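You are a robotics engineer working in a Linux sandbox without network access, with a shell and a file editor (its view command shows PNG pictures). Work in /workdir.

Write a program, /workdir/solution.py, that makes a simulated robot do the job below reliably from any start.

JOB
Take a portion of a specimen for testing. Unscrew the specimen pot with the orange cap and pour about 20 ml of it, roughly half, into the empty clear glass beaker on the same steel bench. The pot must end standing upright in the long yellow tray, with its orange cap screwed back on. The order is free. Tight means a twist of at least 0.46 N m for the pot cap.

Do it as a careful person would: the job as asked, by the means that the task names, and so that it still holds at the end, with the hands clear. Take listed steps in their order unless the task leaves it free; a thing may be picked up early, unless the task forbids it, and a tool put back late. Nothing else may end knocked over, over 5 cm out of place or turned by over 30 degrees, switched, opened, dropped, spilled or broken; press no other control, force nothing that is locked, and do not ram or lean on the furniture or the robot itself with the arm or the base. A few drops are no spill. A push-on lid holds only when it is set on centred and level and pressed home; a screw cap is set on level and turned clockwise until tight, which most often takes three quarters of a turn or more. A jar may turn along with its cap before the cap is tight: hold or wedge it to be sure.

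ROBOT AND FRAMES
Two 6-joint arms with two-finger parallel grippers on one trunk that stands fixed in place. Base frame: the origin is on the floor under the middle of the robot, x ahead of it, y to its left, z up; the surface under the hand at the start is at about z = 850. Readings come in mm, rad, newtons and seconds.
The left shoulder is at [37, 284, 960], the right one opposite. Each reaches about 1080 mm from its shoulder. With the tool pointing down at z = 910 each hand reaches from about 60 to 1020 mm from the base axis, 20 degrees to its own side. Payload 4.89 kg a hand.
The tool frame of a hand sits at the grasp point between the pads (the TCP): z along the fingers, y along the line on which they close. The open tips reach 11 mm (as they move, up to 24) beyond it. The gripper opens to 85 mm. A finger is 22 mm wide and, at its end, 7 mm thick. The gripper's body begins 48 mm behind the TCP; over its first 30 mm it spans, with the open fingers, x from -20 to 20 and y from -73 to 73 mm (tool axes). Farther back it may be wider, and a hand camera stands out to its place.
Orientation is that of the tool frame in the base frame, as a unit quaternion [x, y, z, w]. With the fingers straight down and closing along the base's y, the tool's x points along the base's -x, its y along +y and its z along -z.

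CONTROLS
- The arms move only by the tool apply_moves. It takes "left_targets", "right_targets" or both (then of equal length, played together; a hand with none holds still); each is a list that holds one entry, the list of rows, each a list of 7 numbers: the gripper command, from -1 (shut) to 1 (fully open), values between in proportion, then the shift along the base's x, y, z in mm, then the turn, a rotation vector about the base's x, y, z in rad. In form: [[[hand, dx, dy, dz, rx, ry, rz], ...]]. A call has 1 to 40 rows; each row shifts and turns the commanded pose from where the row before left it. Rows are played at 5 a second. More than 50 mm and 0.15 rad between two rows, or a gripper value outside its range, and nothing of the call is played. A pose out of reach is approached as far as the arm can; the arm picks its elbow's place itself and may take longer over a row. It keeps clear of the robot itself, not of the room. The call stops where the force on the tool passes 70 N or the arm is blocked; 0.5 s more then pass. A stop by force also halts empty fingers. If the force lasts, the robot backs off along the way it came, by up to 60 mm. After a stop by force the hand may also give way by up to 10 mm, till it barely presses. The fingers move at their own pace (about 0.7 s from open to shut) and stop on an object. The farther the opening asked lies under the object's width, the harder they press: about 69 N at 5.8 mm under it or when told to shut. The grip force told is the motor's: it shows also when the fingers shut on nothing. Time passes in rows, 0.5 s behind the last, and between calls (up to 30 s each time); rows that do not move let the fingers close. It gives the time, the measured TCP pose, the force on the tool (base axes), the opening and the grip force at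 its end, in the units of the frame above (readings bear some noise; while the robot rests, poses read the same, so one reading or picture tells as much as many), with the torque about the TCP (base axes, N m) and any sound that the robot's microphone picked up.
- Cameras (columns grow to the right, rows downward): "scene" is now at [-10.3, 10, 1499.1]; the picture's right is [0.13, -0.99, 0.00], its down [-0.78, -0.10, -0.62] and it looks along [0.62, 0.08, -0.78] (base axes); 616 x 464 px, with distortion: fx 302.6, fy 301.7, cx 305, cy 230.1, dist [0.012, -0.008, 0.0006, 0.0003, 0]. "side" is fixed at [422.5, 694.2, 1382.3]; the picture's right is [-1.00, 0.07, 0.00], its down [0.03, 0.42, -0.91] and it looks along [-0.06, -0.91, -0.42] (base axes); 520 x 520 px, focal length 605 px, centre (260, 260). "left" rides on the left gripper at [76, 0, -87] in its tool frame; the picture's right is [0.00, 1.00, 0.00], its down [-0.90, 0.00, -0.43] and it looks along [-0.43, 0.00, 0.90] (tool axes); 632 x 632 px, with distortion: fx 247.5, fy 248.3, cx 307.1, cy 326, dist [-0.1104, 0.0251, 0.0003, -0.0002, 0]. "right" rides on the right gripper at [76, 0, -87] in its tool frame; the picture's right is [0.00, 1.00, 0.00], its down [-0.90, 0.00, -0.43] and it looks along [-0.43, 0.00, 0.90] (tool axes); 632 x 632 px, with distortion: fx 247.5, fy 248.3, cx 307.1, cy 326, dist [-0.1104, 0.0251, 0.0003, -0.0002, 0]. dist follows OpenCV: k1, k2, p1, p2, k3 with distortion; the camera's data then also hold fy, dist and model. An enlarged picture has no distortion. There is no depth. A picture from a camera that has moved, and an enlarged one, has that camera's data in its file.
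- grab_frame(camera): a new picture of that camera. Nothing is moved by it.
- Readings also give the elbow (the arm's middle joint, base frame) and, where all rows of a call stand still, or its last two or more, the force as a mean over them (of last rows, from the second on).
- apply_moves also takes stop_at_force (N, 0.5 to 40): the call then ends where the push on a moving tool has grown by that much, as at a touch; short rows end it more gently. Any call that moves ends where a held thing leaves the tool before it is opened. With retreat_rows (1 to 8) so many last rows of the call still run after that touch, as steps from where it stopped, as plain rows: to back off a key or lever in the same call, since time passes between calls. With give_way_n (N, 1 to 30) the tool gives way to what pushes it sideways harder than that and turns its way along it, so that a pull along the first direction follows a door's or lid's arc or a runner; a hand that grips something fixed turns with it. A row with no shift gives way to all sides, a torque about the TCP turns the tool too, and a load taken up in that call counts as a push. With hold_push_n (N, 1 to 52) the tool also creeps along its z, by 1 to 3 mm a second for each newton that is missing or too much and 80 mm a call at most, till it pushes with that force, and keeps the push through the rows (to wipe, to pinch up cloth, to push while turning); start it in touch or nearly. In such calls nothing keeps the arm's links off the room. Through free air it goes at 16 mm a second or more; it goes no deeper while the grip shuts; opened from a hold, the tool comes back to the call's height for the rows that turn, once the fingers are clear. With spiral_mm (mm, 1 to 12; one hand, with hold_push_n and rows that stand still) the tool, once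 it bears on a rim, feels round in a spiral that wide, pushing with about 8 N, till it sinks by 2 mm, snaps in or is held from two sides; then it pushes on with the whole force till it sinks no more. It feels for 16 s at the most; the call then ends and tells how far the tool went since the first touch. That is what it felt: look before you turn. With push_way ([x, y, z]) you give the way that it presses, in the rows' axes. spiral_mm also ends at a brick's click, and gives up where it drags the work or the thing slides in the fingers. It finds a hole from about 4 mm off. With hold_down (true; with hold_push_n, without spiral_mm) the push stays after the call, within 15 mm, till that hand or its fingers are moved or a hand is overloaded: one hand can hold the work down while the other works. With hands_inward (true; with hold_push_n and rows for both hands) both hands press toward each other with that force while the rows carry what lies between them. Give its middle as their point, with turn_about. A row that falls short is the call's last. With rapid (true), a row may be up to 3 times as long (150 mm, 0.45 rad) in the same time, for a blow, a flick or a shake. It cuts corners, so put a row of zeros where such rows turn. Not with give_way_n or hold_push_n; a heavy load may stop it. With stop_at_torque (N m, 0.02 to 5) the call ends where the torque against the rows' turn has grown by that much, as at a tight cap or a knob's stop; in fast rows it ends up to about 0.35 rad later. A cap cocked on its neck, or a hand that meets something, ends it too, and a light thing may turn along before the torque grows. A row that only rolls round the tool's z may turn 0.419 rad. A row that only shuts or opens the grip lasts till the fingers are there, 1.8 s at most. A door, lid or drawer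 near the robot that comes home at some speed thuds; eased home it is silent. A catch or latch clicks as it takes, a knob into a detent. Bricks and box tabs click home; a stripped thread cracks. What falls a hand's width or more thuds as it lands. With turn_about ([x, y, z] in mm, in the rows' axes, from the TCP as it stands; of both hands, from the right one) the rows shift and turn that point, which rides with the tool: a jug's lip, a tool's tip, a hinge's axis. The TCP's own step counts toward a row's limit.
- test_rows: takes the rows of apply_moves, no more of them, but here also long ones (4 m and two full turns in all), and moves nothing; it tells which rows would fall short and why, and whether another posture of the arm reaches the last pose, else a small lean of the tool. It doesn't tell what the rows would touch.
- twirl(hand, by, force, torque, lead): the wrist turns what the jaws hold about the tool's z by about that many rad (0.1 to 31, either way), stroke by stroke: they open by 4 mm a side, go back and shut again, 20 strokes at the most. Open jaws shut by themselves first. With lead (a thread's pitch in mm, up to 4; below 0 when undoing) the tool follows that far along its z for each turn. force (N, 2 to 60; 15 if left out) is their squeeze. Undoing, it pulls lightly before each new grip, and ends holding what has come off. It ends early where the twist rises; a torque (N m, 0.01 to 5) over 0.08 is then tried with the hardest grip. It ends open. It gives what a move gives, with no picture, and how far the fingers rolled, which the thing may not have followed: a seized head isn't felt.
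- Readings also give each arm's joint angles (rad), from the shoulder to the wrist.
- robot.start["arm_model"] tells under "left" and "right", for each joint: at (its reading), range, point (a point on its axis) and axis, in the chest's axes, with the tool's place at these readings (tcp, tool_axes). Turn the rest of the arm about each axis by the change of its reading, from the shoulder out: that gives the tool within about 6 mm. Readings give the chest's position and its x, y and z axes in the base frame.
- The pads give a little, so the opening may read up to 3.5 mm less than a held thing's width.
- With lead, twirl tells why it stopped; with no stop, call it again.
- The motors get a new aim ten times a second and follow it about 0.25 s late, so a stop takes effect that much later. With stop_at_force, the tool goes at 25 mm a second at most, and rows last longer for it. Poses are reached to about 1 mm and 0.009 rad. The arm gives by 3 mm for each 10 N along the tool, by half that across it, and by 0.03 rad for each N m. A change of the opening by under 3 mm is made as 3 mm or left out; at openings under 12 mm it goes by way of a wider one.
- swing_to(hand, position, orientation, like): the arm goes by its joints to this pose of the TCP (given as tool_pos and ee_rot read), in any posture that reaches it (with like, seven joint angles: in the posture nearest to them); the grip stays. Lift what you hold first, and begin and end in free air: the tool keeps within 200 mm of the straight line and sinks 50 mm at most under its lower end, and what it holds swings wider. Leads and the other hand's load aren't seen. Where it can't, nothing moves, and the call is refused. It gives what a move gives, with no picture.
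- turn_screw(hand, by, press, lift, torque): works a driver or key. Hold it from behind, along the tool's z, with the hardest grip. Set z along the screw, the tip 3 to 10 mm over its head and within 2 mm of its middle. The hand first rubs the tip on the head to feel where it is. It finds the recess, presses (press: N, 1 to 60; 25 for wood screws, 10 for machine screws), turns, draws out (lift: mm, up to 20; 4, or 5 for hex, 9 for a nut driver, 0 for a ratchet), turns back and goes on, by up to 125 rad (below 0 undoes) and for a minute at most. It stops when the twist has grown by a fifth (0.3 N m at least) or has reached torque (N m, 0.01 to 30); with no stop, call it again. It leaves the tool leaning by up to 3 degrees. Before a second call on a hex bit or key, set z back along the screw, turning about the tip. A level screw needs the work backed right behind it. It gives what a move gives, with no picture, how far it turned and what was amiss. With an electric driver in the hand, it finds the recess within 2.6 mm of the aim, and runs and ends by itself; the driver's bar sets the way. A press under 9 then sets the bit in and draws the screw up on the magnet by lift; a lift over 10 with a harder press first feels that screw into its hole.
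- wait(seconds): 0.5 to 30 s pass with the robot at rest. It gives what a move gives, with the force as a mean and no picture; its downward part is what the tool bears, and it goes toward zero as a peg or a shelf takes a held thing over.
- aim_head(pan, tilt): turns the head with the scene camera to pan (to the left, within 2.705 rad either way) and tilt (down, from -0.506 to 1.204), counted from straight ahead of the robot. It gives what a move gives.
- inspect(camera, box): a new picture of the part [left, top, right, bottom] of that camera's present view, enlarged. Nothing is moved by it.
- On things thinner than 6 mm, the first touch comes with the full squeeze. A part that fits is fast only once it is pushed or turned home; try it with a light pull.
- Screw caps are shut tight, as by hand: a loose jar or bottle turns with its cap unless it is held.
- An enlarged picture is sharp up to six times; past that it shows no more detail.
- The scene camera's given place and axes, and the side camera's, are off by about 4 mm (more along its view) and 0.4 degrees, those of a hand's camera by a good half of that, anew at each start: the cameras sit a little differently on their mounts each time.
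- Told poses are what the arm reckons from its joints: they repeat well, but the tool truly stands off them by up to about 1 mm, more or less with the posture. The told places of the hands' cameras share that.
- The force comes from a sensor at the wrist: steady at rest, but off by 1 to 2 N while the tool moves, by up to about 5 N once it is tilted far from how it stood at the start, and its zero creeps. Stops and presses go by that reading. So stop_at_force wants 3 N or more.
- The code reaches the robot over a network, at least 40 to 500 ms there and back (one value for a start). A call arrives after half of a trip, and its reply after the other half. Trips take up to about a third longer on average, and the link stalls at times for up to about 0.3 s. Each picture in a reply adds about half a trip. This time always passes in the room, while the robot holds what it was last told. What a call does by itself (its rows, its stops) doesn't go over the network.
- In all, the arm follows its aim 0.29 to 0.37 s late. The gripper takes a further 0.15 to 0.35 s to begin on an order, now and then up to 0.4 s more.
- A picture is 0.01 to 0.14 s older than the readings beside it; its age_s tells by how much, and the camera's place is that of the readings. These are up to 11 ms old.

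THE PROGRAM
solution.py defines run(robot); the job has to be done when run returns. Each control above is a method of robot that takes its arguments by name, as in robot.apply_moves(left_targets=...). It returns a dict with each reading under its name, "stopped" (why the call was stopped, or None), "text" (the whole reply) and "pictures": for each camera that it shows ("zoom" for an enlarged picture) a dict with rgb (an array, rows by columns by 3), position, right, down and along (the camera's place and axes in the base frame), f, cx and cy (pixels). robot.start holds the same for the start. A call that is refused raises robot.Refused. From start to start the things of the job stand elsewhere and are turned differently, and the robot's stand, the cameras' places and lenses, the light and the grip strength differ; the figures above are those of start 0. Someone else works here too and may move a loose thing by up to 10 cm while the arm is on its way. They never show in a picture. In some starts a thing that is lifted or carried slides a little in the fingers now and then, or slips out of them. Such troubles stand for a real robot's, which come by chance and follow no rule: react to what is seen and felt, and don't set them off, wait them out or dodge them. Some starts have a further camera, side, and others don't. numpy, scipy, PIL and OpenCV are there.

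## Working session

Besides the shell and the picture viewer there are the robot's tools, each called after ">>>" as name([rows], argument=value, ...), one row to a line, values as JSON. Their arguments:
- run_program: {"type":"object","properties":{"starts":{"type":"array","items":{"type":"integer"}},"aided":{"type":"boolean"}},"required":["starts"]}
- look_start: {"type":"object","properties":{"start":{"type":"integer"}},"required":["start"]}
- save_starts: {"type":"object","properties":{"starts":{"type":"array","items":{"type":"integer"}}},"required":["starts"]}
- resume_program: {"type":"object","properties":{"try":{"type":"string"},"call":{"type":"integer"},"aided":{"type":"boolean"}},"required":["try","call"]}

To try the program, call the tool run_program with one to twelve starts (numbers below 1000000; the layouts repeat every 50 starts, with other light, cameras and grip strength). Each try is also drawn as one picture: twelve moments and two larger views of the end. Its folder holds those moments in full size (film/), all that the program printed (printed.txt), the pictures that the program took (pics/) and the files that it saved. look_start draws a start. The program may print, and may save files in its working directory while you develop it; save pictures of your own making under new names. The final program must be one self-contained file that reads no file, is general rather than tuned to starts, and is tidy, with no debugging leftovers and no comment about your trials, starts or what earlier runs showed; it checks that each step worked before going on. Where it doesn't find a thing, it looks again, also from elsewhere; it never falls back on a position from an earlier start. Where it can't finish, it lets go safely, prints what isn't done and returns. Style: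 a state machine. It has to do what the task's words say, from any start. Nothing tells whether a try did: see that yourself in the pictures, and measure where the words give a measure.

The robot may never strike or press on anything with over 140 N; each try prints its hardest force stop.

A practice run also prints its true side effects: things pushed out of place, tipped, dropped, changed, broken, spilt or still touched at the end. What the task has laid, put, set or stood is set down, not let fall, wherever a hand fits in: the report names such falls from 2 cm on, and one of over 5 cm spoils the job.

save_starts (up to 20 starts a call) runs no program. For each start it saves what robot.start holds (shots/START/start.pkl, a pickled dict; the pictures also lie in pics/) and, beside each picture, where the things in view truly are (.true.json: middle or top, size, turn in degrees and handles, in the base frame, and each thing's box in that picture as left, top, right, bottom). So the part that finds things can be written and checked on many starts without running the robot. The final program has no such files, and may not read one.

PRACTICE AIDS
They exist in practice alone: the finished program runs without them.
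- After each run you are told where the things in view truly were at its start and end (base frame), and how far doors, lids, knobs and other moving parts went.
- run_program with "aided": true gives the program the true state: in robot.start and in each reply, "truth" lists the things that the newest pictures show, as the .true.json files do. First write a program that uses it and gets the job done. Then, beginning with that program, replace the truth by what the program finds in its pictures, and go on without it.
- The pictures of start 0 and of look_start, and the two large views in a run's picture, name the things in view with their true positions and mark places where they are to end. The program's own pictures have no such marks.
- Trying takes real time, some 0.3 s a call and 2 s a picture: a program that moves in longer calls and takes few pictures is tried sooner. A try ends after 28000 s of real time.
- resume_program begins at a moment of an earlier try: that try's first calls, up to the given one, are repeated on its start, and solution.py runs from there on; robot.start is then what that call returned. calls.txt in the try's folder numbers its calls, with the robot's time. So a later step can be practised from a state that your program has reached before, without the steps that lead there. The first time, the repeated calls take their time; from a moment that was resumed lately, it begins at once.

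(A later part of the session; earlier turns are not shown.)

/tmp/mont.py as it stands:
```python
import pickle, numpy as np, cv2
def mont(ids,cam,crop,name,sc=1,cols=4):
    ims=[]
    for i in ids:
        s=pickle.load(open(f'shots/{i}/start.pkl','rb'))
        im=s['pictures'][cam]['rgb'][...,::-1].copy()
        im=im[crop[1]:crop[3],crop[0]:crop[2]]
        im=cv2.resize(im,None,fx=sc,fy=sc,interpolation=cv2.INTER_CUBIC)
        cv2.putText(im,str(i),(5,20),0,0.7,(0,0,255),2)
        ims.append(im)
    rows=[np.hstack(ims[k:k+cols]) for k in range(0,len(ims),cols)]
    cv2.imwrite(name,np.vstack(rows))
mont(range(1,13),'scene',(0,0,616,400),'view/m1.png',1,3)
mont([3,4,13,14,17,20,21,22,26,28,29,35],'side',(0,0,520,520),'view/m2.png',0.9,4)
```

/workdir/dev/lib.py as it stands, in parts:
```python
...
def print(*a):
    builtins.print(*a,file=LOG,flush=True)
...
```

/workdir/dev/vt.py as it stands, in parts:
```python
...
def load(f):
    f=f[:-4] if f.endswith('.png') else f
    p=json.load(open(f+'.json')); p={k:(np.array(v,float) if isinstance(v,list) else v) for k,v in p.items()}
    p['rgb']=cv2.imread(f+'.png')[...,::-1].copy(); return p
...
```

```bash
cd /workdir && cat dev/lib.py && cat dev/e8.py && cat dev/vt.py && cat dev/mont.py
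```

```text
import numpy as np, cv2, pickle, time
from scipy.spatial.transform import Rotation as Rot

def proj(pic, P):
    P=np.atleast_2d(P)-pic['position']
    z=P@pic['along']; x=P@pic['right']/z; y=P@pic['down']/z
    if 'dist' in pic:
        k1,k2,p1,p2,k3=pic['dist']; r2=x*x+y*y; k=1+k1*r2+k2*r2*r2+k3*r2**3
        x,y=x*k+2*p1*x*y+p2*(r2+2*x*x), y*k+p1*(r2+2*y*y)+2*p2*x*y
    return np.stack([pic['cx']+pic['f']*x, pic['cy']+pic.get('fy',pic['f'])*y],1)

def frame(z,x):
    z=np.array(z,float); z/=np.linalg.norm(z); x=np.array(x,float); x-=z*(x@z); x/=np.linalg.norm(x)
    return np.stack([x,np.cross(z,x),z],1)

class R:
    def __init__(s,robot):
        s.r=robot; s.last=robot.start; s.n=0
        s.grip={h:(1.0 if robot.start[h+'_opening']>80 and robot.start[h+'_grasp_force']<5 else -1.0) for h in('left','right')}
    def call(s,name,**k):
        t=time.time()
        o=getattr(s.r,name)(**k)
        if 'left_tool_pos' in o: s.last=o
        return o
    def pose(s,h):
        return np.array(s.last[h+'_tool_pos'],float), Rot.from_quat(s.last[h+'_ee_rot']).as_matrix()
    def rows(s,h,p,Rm=None,step=40,astep=0.14,n=None):
        p0,R0=s.pose(h)
        d=np.array(p,float)-p0; w=np.zeros(3) if Rm is None else Rot.from_matrix(Rm@R0.T).as_rotvec()
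        if n is None: n=int(max(1,np.ceil(np.linalg.norm(d)/step),np.ceil(np.linalg.norm(w)/astep)))
        return [[s.grip[h],*(d/n).tolist(),*(w/n).tolist()] for _ in range(n)]
    def play(s,h,rows,**k):
        for i in range(0,len(rows),40):
            o=s.call('apply_moves',**{h+'_targets':[rows[i:i+40]]},**k)
            if o['stopped']: print('STOPPED',o['stopped']); break
        return o
    def move(s,h,p,Rm=None,step=40,astep=0.14,**k):
        return s.play(h,s.rows(h,p,Rm,step,astep),**k)
    def setgrip(s,h,g,n=1):
        s.grip[h]=g
        return s.play(h,[[g,0,0,0,0,0,0]]*n)
    def show(s,tag,h=None):
        o=s.last
        for hh in ([h] if h else ['left','right']):
            print(tag,hh,'t',o['time'],'p',o[hh+'_tool_pos'],'q',o[hh+'_ee_rot'],'F',o[hh+'_force'],'T',o[hh+'_torque'],'op',o[hh+'_opening'],o[hh+'_grasp_force'],'j',o[hh+'_joint angles'],o.get('stopped'))
    def zoom(s,cam,pic,P,half):
        u,v=proj(pic,P)[0]
        o=s.call('inspect',camera=cam,box=[int(u-half),int(v-half),int(u+half),int(v+half)])
        return o
def thing(truth,name,near=None):
    c=[t for t in truth if t['name']==name]
    if near is not None: c.sort(key=lambda t:np.linalg.norm(np.array(t.get('centre',t.get('top')))[:2]-near[:2]))
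    return c[0] if c else None
BASE={'left':np.array([60,420.]),'right':np.array([60,-420.])}
def plane_yaw(h,P):
    d=np.array(P[:2])-BASE[h]; s=1 if h=='left' else -1
    return np.arctan2(d[1],d[0])+s*np.arcsin(134/np.linalg.norm(d))
def hand_R(yaw,pitch):
    u=np.array([np.cos(yaw),np.sin(yaw),0]); e=np.array([0,0,1.])
    return frame(u*np.cos(pitch)-e*np.sin(pitch), -u*np.sin(pitch)-e*np.cos(pitch))
def tr(o,names=('specimen pot','pot cap')):
    for t in o.get('truth',[]):
        if t['name'] in names and t['centre'][1]<200: print('   T',{k:v for k,v in t.items() if k not in('size',)})
def pc(o):
    s=''
    for t in o.get('truth',[]):
        if t['name'] in ('specimen pot','pot cap') and (t['centre'][1]<200 or t['centre'][2]>940): s+=' %s%s y%d t%d z%s'%(t['name'][:4],[int(v) for v in t['centre']],t['yaw'],t['tilt'],[int(v) for v in t['foot_top_z']])
    return s
import builtins
LOG=open('log.txt','w')
def print(*a):
    builtins.print(*a,file=LOG,flush=True)
def inhand(r,h,name):
    p,Rm=r.pose(h)
    c=[t for t in r.last.get('truth',[]) if t['name']==name and np.linalg.norm(np.array(t['centre'])-p)<60]
    if not c: return name[:4]+' unseen'
    t=c[0]
    ax=-Rm[:,0] if name[0]=='s' else -Rm[:,2]
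    return '%s %s tilt %d (hand %.1f) yaw %d'%(name[:4],np.round(Rm.T@(np.array(t['centre'])-p),1).tolist(),t['tilt'],np.degrees(np.arccos(np.clip(ax[2],-1,1))),t['yaw'])
import json
def run(robot):
    r=R(robot); meta=[]; st={'tag':'start','truth':robot.start['truth'],'seen':{},'hand':{}}
    call0=r.call
    def call(name,**k):
        o=call0(name,**k)
        st['truth']=o['truth']; r.last['truth']=o['truth']
        if o['pictures']:
            meta.append({'tag':st['tag'],'kind':list(o['pictures'])[0],'cam':k.get('camera'),'truth':o['truth'],'read':{a:b for a,b in r.last.items() if a.startswith(('left_','right_','time'))}})
            json.dump(meta,open('meta.json','w'))
        if 'left_tool_pos' in o:
            for t in o['truth']:
                if t['name'] in('lab beaker','drip tray'):
                    c=np.array(t.get('centre',t.get('top')))
                    if np.linalg.norm(st['seen'].get(t['name'],c+9)-c)>2: print(o['time'],st['tag'],'AT',t['name'],c,t['yaw']); st['seen'][t['name']]=c
            for h in ('left','right'):
                if not 25<o[h+'_opening']<45: continue
                nm='pot cap' if o[h+'_opening']>37 else 'specimen pot'
                p,Rm=r.pose(h); c=[t for t in o['truth'] if t['name']==nm and np.linalg.norm(np.array(t['centre'])-p)<60]
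                if c:
                    v=Rm.T@(np.array(c[0]['centre'])-p)
                    if np.linalg.norm(st['hand'].get(h,v+9)-v)>1.8: print(o['time'],st['tag'],'IN',h,inhand(r,h,nm),o[h+'_opening'],o[h+'_grasp_force']); st['hand'][h]=v
            ex=[l for l in o['text'].split('\n') if 'sound' in l or 'hear' in l]
            if ex or o['stopped']: print(o['time'],st['tag'],ex,(o['stopped'] or '')[:110])
            if o['stopped'] and ('left the' in o['stopped'] or 'slip' in o['stopped'] or 'lost' in o['stopped']): raise Lost()
        return o
    class Lost(Exception): pass
    r.call=call
    def tag(t): st['tag']=t
    def get(name,near,d=130):
        for cam in (None,'scene','side'):
            if cam: st['truth']=r.r.grab_frame(camera=cam)['truth']
            c=thing(st['truth'],name,np.array(near))
            if c and np.linalg.norm(np.array(c.get('centre',c.get('top')))[:2]-near[:2])<d: return c
    def shot(cam,P=None,half=70):
        p=r.call('grab_frame',camera=cam)['pictures'][cam]
        if P is not None: r.zoom(cam,p,P,half)
        return p
    def exact(h,p,Rm=None):
        r.move(h,p,Rm); r.play(h,r.rows(h,p,Rm)+[[r.grip[h],0,0,0,0,0,0]]*2)
    def roll(h,to):
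        d=to-(1 if h=='left' else -1)*r.last[h+'_joint angles'][-1]; n=int(abs(d)/0.35)+1
        r.play(h,[[r.grip[h],0,0,0,0,0,d/n]]*n)
    def held(h,lo):
        if r.last[h+'_opening']<lo: raise Lost()
    def job():
        r.call('aim_head',pan=0.0,tilt=0.9); tag('survey'); sp=shot('scene',[450,-30,880],150)
        P=np.array(min([t for t in st['truth'] if t['name']=='specimen pot'],key=lambda t:t['centre'][1])['centre'])
        B=np.array(get('lab beaker',np.array([400,-120,0]),400)['centre'])
        H,C=('left','right') if B[1]<-20 else ('right','left'); sg=1 if H=='right' else -1
        print('holder',H,P,B)
        S=np.array([390,0,1170.]); ya=sg*np.radians(58); u=np.array([np.cos(ya),np.sin(ya),0])
        tag('park'); r.move(H,[420,-sg*260,1230]); r.move(C,[P[0],P[1],1220]); r.grip[C]=0.55
        for z in (1030,965):
            tag('above'); r.move(C,[P[0],P[1],z]); shot(C,[P[0],P[1],918],80)
            P2=np.array(get('specimen pot',P)['centre']); print('pot',P2) if np.linalg.norm(P2-P)>2 else None; P=P2
        r.move(C,[P[0],P[1],965]); r.move(C,[P[0],P[1],925],step=15,stop_at_force=15)
        tag('grip'); r.setgrip(C,-1); cp=shot(C,r.pose(C)[0]-[0,0,10],70)
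        tag('lift'); r.move(C,[P[0],P[1],1160],step=25); held(C,30)
        tag('carry'); r.move(C,S+[0,0,45.5],step=25); held(C,30)
        def gauge(level,psis):
            tag('gauge'); r.move(H,S-80*u+[0,0,76-30+level],hand_R(ya,0)); hp=None
            for psi in psis:
                r.move(C,S+[0,0,45.5],hand_R(psi,np.pi/2)); held(C,30)
                if hp is None: hp=shot(H)
                r.zoom(H,hp,S+[0,0,8],80)
        r.move(H,S-140*u+[0,0,96],hand_R(ya,0))
        gauge(50,[ya,ya-sg*np.pi/2,ya-sg*np.pi*0.99])
        tag('incap'); shot(C,r.pose(C)[0]-[0,0,10],70)
        tag('hold'); r.move(H,S-80*u); r.move(H,S,hand_R(ya,0),step=20); r.setgrip(H,-1)
        r.setgrip(C,0.25); tag('opencap'); roll(C,0.24); shot(C,r.pose(C)[0]-[0,0,10],70); roll(C,-2.9); shot(C,r.pose(C)[0]-[0,0,10],70); r.setgrip(C,-1)
        tag('unscrew')
        r.play(C,[[-1,0,0,0,0,0,0.08]]*5); print('break',r.last[C+'_torque'],r.last[C+'_grasp_force'])
        r.play(C,[[-1,0,0,0.3*3/6.28,0,0,0.3]]*18)
        pl,Rl=r.pose(C); ph,Rh0=r.pose(H)
        o=r.move(C,pl+[0,0,20],step=4,stop_at_force=8)
        if o['stopped']: print('cap not free'); return
        r.move(C,pl+[0,0,60]); tag('capref'); shot(C,r.pose(C)[0]-[0,0,10],70); tag('potref'); shot(H,r.pose(H)[0],85)
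        v0=Rh0.T@(np.array(get('specimen pot',S)['centre'])-ph)
        tag('capaway'); r.move(C,pl+[0,sg*120,80]); held(C,30)
        tag('tobeaker')
        B=np.array(get('lab beaker',B)['centre']); B[2]=945
        a=plane_yaw(H,B); w=np.array([np.cos(a),np.sin(a),0]); lip=np.array([-38.2,0,17])
        def pose(th,extra=0):
            Rm=hand_R(a,np.radians(th))
            return B-10*w+[0,0,68*np.cos(np.radians(th))+10+extra]-Rm@lip,Rm
        r.move(H,*pose(25,110),step=20,astep=0.06); held(H,25); tag('beaker'); shot(H,B,90)
        B=np.array(get('lab beaker',B)['centre']); B[2]=945
        r.move(H,*pose(33,40),step=15,astep=0.04); tag('beaker2'); hp=shot(H,B,90); tag('pot33'); r.zoom(H,hp,r.pose(H)[0],85)
        B=np.array(get('lab beaker',B)['centre']); B[2]=945
        top=64+int(abs(B[0]+B[1]))%8
        for th in (40,55,top):
            tag('pour'); r.move(H,*pose(th),step=5,astep=0.015); held(H,25)
        r.call('wait',seconds=4); tag('pottop'); shot(H,r.pose(H)[0],85); print('TOP',inhand(r,H,'specimen pot'))
        tag('back'); r.move(H,*pose(38),step=10,astep=0.06); r.move(H,*pose(25,110),step=20,astep=0.06)
        r.move(H,ph,Rh0,step=20,astep=0.06); exact(H,ph,Rh0); held(H,25); tag('potback'); shot(H,r.pose(H)[0],85)
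        tag('recap'); t=get('specimen pot',S); v=r.pose(H)[1].T@(np.array(t['centre'])-r.pose(H)[0])
        if np.linalg.norm(v-v0)>1.6:
            Rh=hand_R(ya,-np.radians(t['tilt'])*np.sign(v[2]-v0[2])); exact(H,ph+Rh0@v0-Rh@v,Rh)
        r.move(C,pl+[0,0,60]); exact(C,pl+[0,0,12],Rl); held(C,30); tag('capback'); shot(C,r.pose(C)[0]-[0,0,10],70); tag('seat')
        o=r.move(C,pl+[0,0,-6],Rl,step=2,stop_at_force=4); print('touch',r.pose(C)[0]-pl,pc(r.last))
        o=r.play(C,[[-1,0,0,0,0,0,0]]*3,hold_push_n=8,spiral_mm=4); print('spiral',r.pose(C)[0]-pl,o.get('the %s tool went since the first touch'%C),pc(r.last))
        tag('screw'); o=r.play(C,[[-1,0,0,0,0,0,-0.14]]*38,stop_at_torque=0.25,hold_push_n=4); print('screw',r.pose(C)[0]-pl,o[C+'_joint angles'][-1],o[C+'_torque'],pc(o))
        for k in range(10):
            o=r.play(C,[[-1,0,0,0,0,0,-0.05]]); print('  tq',o[C+'_joint angles'][-1],o[C+'_torque'][2],pc(o))
            if o[C+'_torque'][2]>0.72: break
        tag('release'); r.setgrip(C,0.25); roll(C,0.0); r.setgrip(C,-1); r.setgrip(H,1); r.move(H,r.pose(H)[0]-80*u,step=20); held(C,30)
        psi=plane_yaw(C,S); gauge(27,[psi-1.2,psi,psi+1.2])
        tag('park2'); r.move(H,S-140*u+[0,0,96]); r.move(H,[420,-sg*260,1230],hand_R(0,np.pi/2))
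        tag('after'); shot('scene',B-[0,0,70],45)
        t=get('drip tray',np.array([570,30,0]),300); T=np.array(t['top']); y=np.radians(t['yaw']); psi=(y+np.pi/2-plane_yaw(C,T)+np.pi/2)%np.pi-np.pi/2+plane_yaw(C,T); d=np.array([np.cos(psi),np.sin(psi),0])
        tag('tray'); r.move(C,T+60*d+[0,0,300],hand_R(psi,np.pi/2),step=25); held(C,30); shot(C)
        r.move(C,T+[0,0,160],step=25); held(C,30); tag('tray2'); shot(C,r.pose(C)[0]-[0,0,10],70)
        T=np.array(get('drip tray',T)['top']); tag('place'); r.move(C,T+[0,0,160]); r.move(C,T+[0,0,65],step=5,stop_at_force=4); print('placed',r.pose(C)[0],pc(r.last))
        r.setgrip(C,0.5); r.move(C,T+[0,0,200],step=25); tag('final'); shot(C)
    try: job()
    except Lost:
        print('LOST',st['tag'],r.last['time'],r.last['text'].split('\n')[-2:]); r.show('lost'); r.call('wait',seconds=2); tag('lost')
        for cam in('left','right','scene'): shot(cam); print(pc({'truth':st['truth']}))
import numpy as np, cv2, json, glob, os
def load(f):
    f=f[:-4] if f.endswith('.png') else f
    p=json.load(open(f+'.json')); p={k:(np.array(v,float) if isinstance(v,list) else v) for k,v in p.items()}
    p['rgb']=cv2.imread(f+'.png')[...,::-1].copy(); return p
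def proj(pic, P):
    P=np.asarray(P,float)-pic['position']
    z=P@pic['along']; x=P@pic['right']/z; y=P@pic['down']/z
    if 'dist' in pic:
        k1,k2,p1,p2,k3=pic['dist']; r2=x*x+y*y; k=1+k1*r2+k2*r2*r2+k3*r2**3
        x,y=x*k+2*p1*x*y+p2*(r2+2*x*x), y*k+p1*(r2+2*y*y)+2*p2*x*y
    return np.stack([pic['cx']+pic['f']*x, pic['cy']+pic.get('fy',pic['f'])*y],-1)
def rect(pic,O,ex,ey,xs,ys):
    P=np.array(O,float)+xs[None,:,None]*ex+ys[:,None,None]*ey
    uv=proj(pic,P).astype(np.float32)
    return cv2.remap(pic['rgb'],uv[...,0],uv[...,1],cv2.INTER_LINEAR)
def sideview(pic,O,s=10,w=26,lo=-6,hi=76,grid=True):
    d=np.array(O,float)-pic['position']; d[2]=0; d/=np.linalg.norm(d); ex=np.array([d[1],-d[0],0])
    im=rect(pic,O,ex,np.array([0,0,1.]),np.arange(-w,w,1/s),np.arange(hi,lo,-1/s))[...,::-1].copy()
    if grid:
        for z in range(0,hi,5):
            y=int((hi-z)*s); cv2.line(im,(0,y),(25,y),(0,255,0),1); cv2.putText(im,str(z),(26,y+4),0,0.4,(0,255,0),1)
        for x in range(-20,21,5):
            u=int((x+w)*s); cv2.line(im,(u,im.shape[0]-20),(u,im.shape[0]),(0,255,0),1)
    return im
import sys, cv2, numpy as np, glob
# usage: mont.py out cols height files...
out,cols,H=sys.argv[1],int(sys.argv[2]),int(sys.argv[3])
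ims=[]
for f in sys.argv[4:]:
    im=cv2.imread(f); s=H/max(im.shape[:2]); im=cv2.resize(im,None,fx=s,fy=s,interpolation=cv2.INTER_AREA if s<1 else cv2.INTER_CUBIC)
    c=np.zeros((H,H,3),np.uint8); c[:im.shape[0],:im.shape[1]]=im[:H,:H]
    p=f.split('/'); cv2.putText(c,(p[1].split('_')[-1]+' ' if p[0]=='runs' else '')+p[-1][:-4],(4,16),0,0.5,(0,0,255),1); ims.append((c,im.shape[0]))
while len(ims)%cols: ims.append((np.zeros((H,H,3),np.uint8),1))
cv2.imwrite(out,np.vstack([np.hstack([c for c,_ in ims[k:k+cols]])[:max(h for _,h in ims[k:k+cols])] for k in range(0,len(ims),cols)]))
```

```bash
cd /workdir && ls runs && ls runs/011_start2 runs/011_start2/pics && cat runs/011_start2/log.txt | head -150; nproc; free -g
```

```text
003_start0
004_start0
005_start0
006_start0
007_start0
008_start0
009_start1
009_start5
010_start5
011_start2
011_start3
011_start4
011_start6
011_start7
011_start8
runs/011_start2:
calls.txt
film
film.png
log.txt
meta.json
pics
printed.txt
solution.py

runs/011_start2/pics:
000_left.json
000_left.png
000_right.json
000_right.png
000_scene.json
000_scene.png
000_side.json
000_side.png
002_scene.json
002_scene.png
003_zoom.json
003_zoom.png
008_right.json
008_right.png
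009_zoom.json
009_zoom.png
011_right.json
011_right.png
012_zoom.json
012_zoom.png
018_right.json
018_right.png
019_zoom.json
019_zoom.png
027_left.json
027_left.png
028_zoom.json
028_zoom.png
031_zoom.json
031_zoom.png
033_zoom.json
033_zoom.png
034_right.json
034_right.png
036_zoom.json
036_zoom.png
043_right.json
043_right.png
044_zoom.json
044_zoom.png
047_right.json
047_right.png
048_zoom.json
048_zoom.png
056_right.json
056_right.png
057_zoom.json
057_zoom.png
059_left.json
059_left.png
060_zoom.json
060_zoom.png
064_left.json
064_left.png
065_zoom.json
065_zoom.png
067_left.json
067_left.png
068_zoom.json
068_zoom.png
069_zoom.json
069_zoom.png
077_left.json
077_left.png
078_zoom.json
078_zoom.png
086_left.json
086_left.png
087_zoom.json
087_zoom.png
092_right.json
092_right.png
093_zoom.json
093_zoom.png
113_left.json
113_left.png
114_zoom.json
114_zoom.png
116_zoom.json
116_zoom.png
118_zoom.json
118_zoom.png
122_scene.json
122_scene.png
123_zoom.json
123_zoom.png
125_right.json
125_right.png
127_right.json
127_right.png
128_zoom.json
128_zoom.png
134_right.json
134_right.png
1.5 start AT lab beaker [ 388. -204.  897.] 95.0
1.5 start AT drip tray [605.  57. 854.] 104.0
holder left [495. 100. 884.] [ 388. -204.  897.]
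20.3 grip IN right pot  [-0.0, 0.1, 10.6] tilt 0 (hand 0.0) yaw 90 41.6 63.9
53.5 hold IN left spec [-4.4, -0.9, 0.3] tilt 0 (hand 0.2) yaw -150 34.4 63.7
67.9 unscrew IN left spec [-4.5, -0.3, -1.6] tilt 0 (hand 0.4) yaw -130 32.8 55.7
break [-0.05, 0.08, -0.85] 65.5
TOP spec [-4.4, -0.2, -1.9] tilt 64 (hand 63.6) yaw -133
129.6 seat [] stopped in row 9 (right hand): the force on the tool changed by as much as was asked; the commanded pose now l
STOPPED stopped in row 9 (right hand): the force on the tool changed by as much as was asked; the commanded pose now lies on the row's line, as far along as the tool got
touch [ 0.4  0.3 -0.9]  spec[391, 1, 1172] y-131 t0 z[1138, 1207] pot [391, 1, 1206] y-178 t0 z[1199, 1213]
spiral [ 1.1  2.2 -2.4] [0.8, 1.9, 0.5]  spec[391, 2, 1171] y-131 t0 z[1137, 1205] pot [391, 2, 1205] y-178 t0 z[1198, 1211]
154.9 screw [] stopped in row 34 (right hand): the torque grew by the amount asked; the commanded pose is now the measured on
STOPPED stopped in row 34 (right hand): the torque grew by the amount asked; the commanded pose is now the measured one
screw [ 0.4  2.4 -3.5] 1.524 [-0.04, -0.03, -0.42]  spec[391, 3, 1173] y-130 t0 z[1139, 1207] pot [391, 3, 1204] y-71 t0 z[1197, 1210]
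  tq 1.538 0.41  spec[391, 2, 1172] y-132 t0 z[1138, 1206] pot [391, 3, 1203] y-72 t0 z[1197, 1210]
  tq 1.595 0.51  spec[391, 2, 1172] y-132 t0 z[1138, 1206] pot [391, 3, 1203] y-75 t0 z[1196, 1210]
  tq 1.644 0.61  spec[391, 2, 1172] y-132 t0 z[1138, 1206] pot [391, 3, 1203] y-78 t0 z[1196, 1210]
  tq 1.696 0.71  spec[391, 2, 1172] y-133 t0 z[1138, 1206] pot [391, 3, 1203] y-81 t0 z[1196, 1210]
  tq 1.745 0.78  spec[391, 2, 1172] y-133 t0 z[1138, 1206] pot [391, 3, 1203] y-84 t0 z[1196, 1210]
196.4 tray IN right pot  [-1.6, -0.5, 11.2] tilt 0 (hand 0.2) yaw -105 41.2 65.2
207.4 place [] stopped in row 20 (right hand): the force on the tool changed by as much as was asked; the commanded pose now 
STOPPED stopped in row 20 (right hand): the force on the tool changed by as much as was asked; the commanded pose now lies on the row's line, as far along as the tool got
placed [604.9  57.5 930.4]  spec[606, 58, 888] y-155 t0 z[854, 922] pot [606, 58, 919] y-105 t0 z[912, 925]
2
               total        used        free      shared  buff/cache   available
Mem:               3           0           3           0           0           3
Swap:              0           0           0
```

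```bash
cd /workdir && python3 - <<'E'
import json,glob
m=json.load(open('runs/011_start2/meta.json'))
fs=[f for f in sorted(glob.glob('runs/011_start2/pics/*.png')) if '000_' not in f]
print(len(m),len(fs))
for a,f in zip(m,fs): print(f.split('/')[-1],a['tag'],a['kind'],a['cam'])
E
python3 dev/mont.py view/a.png 6 320 $(ls runs/011_start2/pics/*zoom.png)
```

```text
43 43
002_scene.png survey scene scene
003_zoom.png survey zoom scene
008_right.png above right right
009_zoom.png above zoom right
011_right.png above right right
012_zoom.png above zoom right
018_right.png grip right right
019_zoom.png grip zoom right
027_left.png gauge left left
028_zoom.png gauge zoom left
031_zoom.png gauge zoom left
033_zoom.png gauge zoom left
034_right.png incap right right
036_zoom.png incap zoom right
043_right.png opencap right right
044_zoom.png opencap zoom right
047_right.png opencap right right
048_zoom.png opencap zoom right
056_right.png capref right right
057_zoom.png capref zoom right
059_left.png potref left left
060_zoom.png potref zoom left
064_left.png beaker left left
065_zoom.png beaker zoom left
067_left.png beaker2 left left
068_zoom.png beaker2 zoom left
069_zoom.png pot33 zoom left
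077_left.png pottop left left
078_zoom.png pottop zoom left
086_left.png potback left left
087_zoom.png potback zoom left
092_right.png capback right right
093_zoom.png capback zoom right
113_left.png gauge left left
114_zoom.png gauge zoom left
116_zoom.png gauge zoom left
118_zoom.png gauge zoom left
122_scene.png after scene scene
123_zoom.png after zoom scene
125_right.png tray right right
127_right.png tray2 right right
128_zoom.png tray2 zoom right
134_right.png final right right
```

View /workdir/view/a.png

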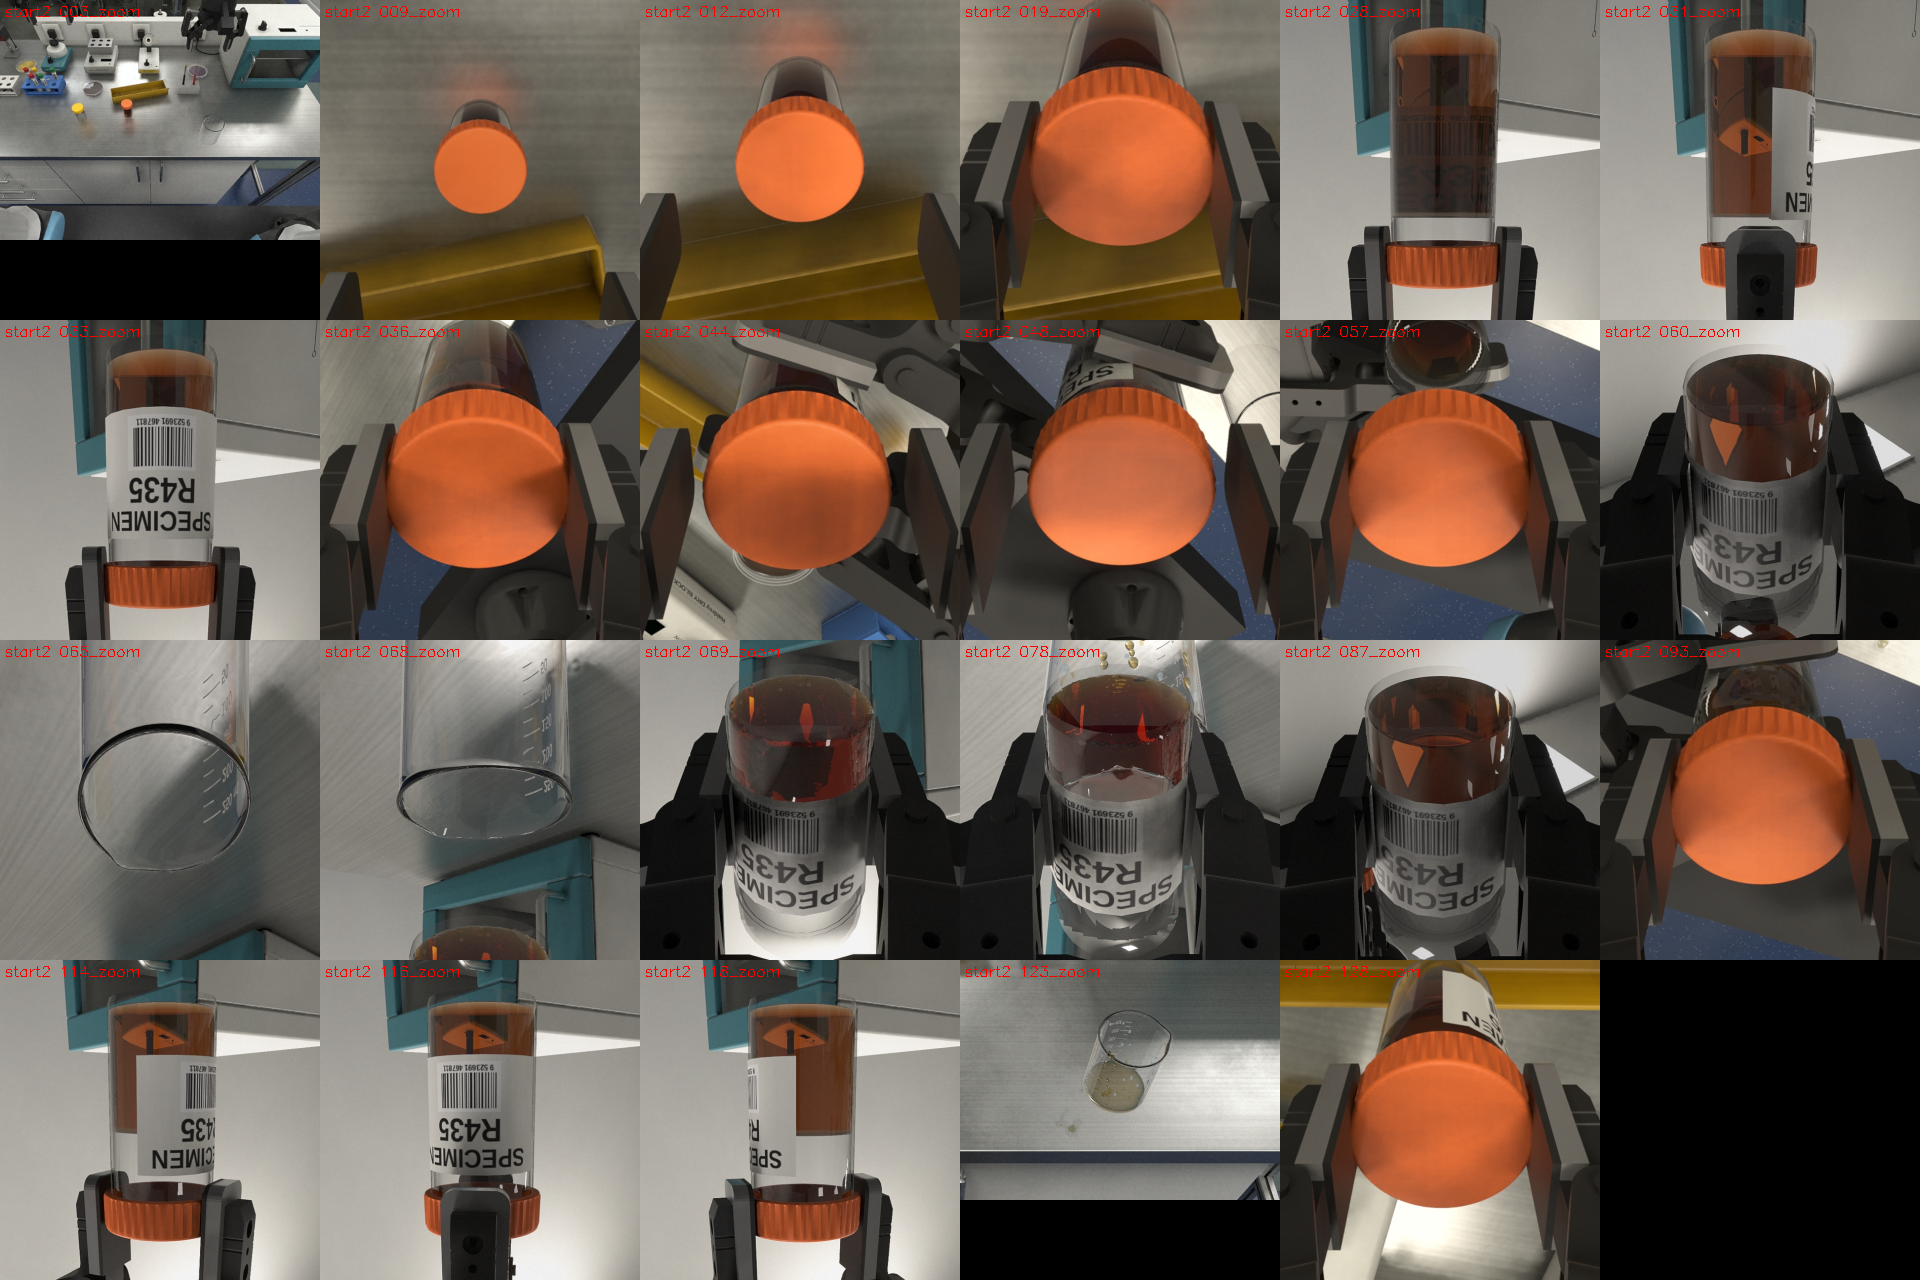

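```bash
cd /workdir && cat > dev/ds.py <<'E'
import json,glob,sys,os
sys.path.insert(0,os.path.dirname(__file__))
from vt import *
def items(run):
    m=json.load(open(f'runs/{run}/meta.json'))
    fs=[f for f in sorted(glob.glob(f'runs/{run}/pics/*.png')) if '/000_' not in f]
    assert len(m)==len(fs),(run,len(m),len(fs))
    for a,f in zip(m,fs): a['file']=f
    return m
RUNS=[f'011_start{k}' for k in (2,3,4,6,7,8)]
def sel(tag,kind,runs=RUNS):
    return [a for r in runs for a in items(r) if a['tag']==tag and (a['kind']=='zoom')==(kind=='zoom')]
if __name__=='__main__':
    print(' '.join(a['file'] for t in sys.argv[2:] for a in sel(t,sys.argv[1])))
E
python3 dev/mont.py view/a.png 3 620 $(python3 dev/ds.py zoom after); python3 dev/mont.py view/b.png 3 620 $(python3 dev/ds.py full pottop)
```

```text
(no output)
```

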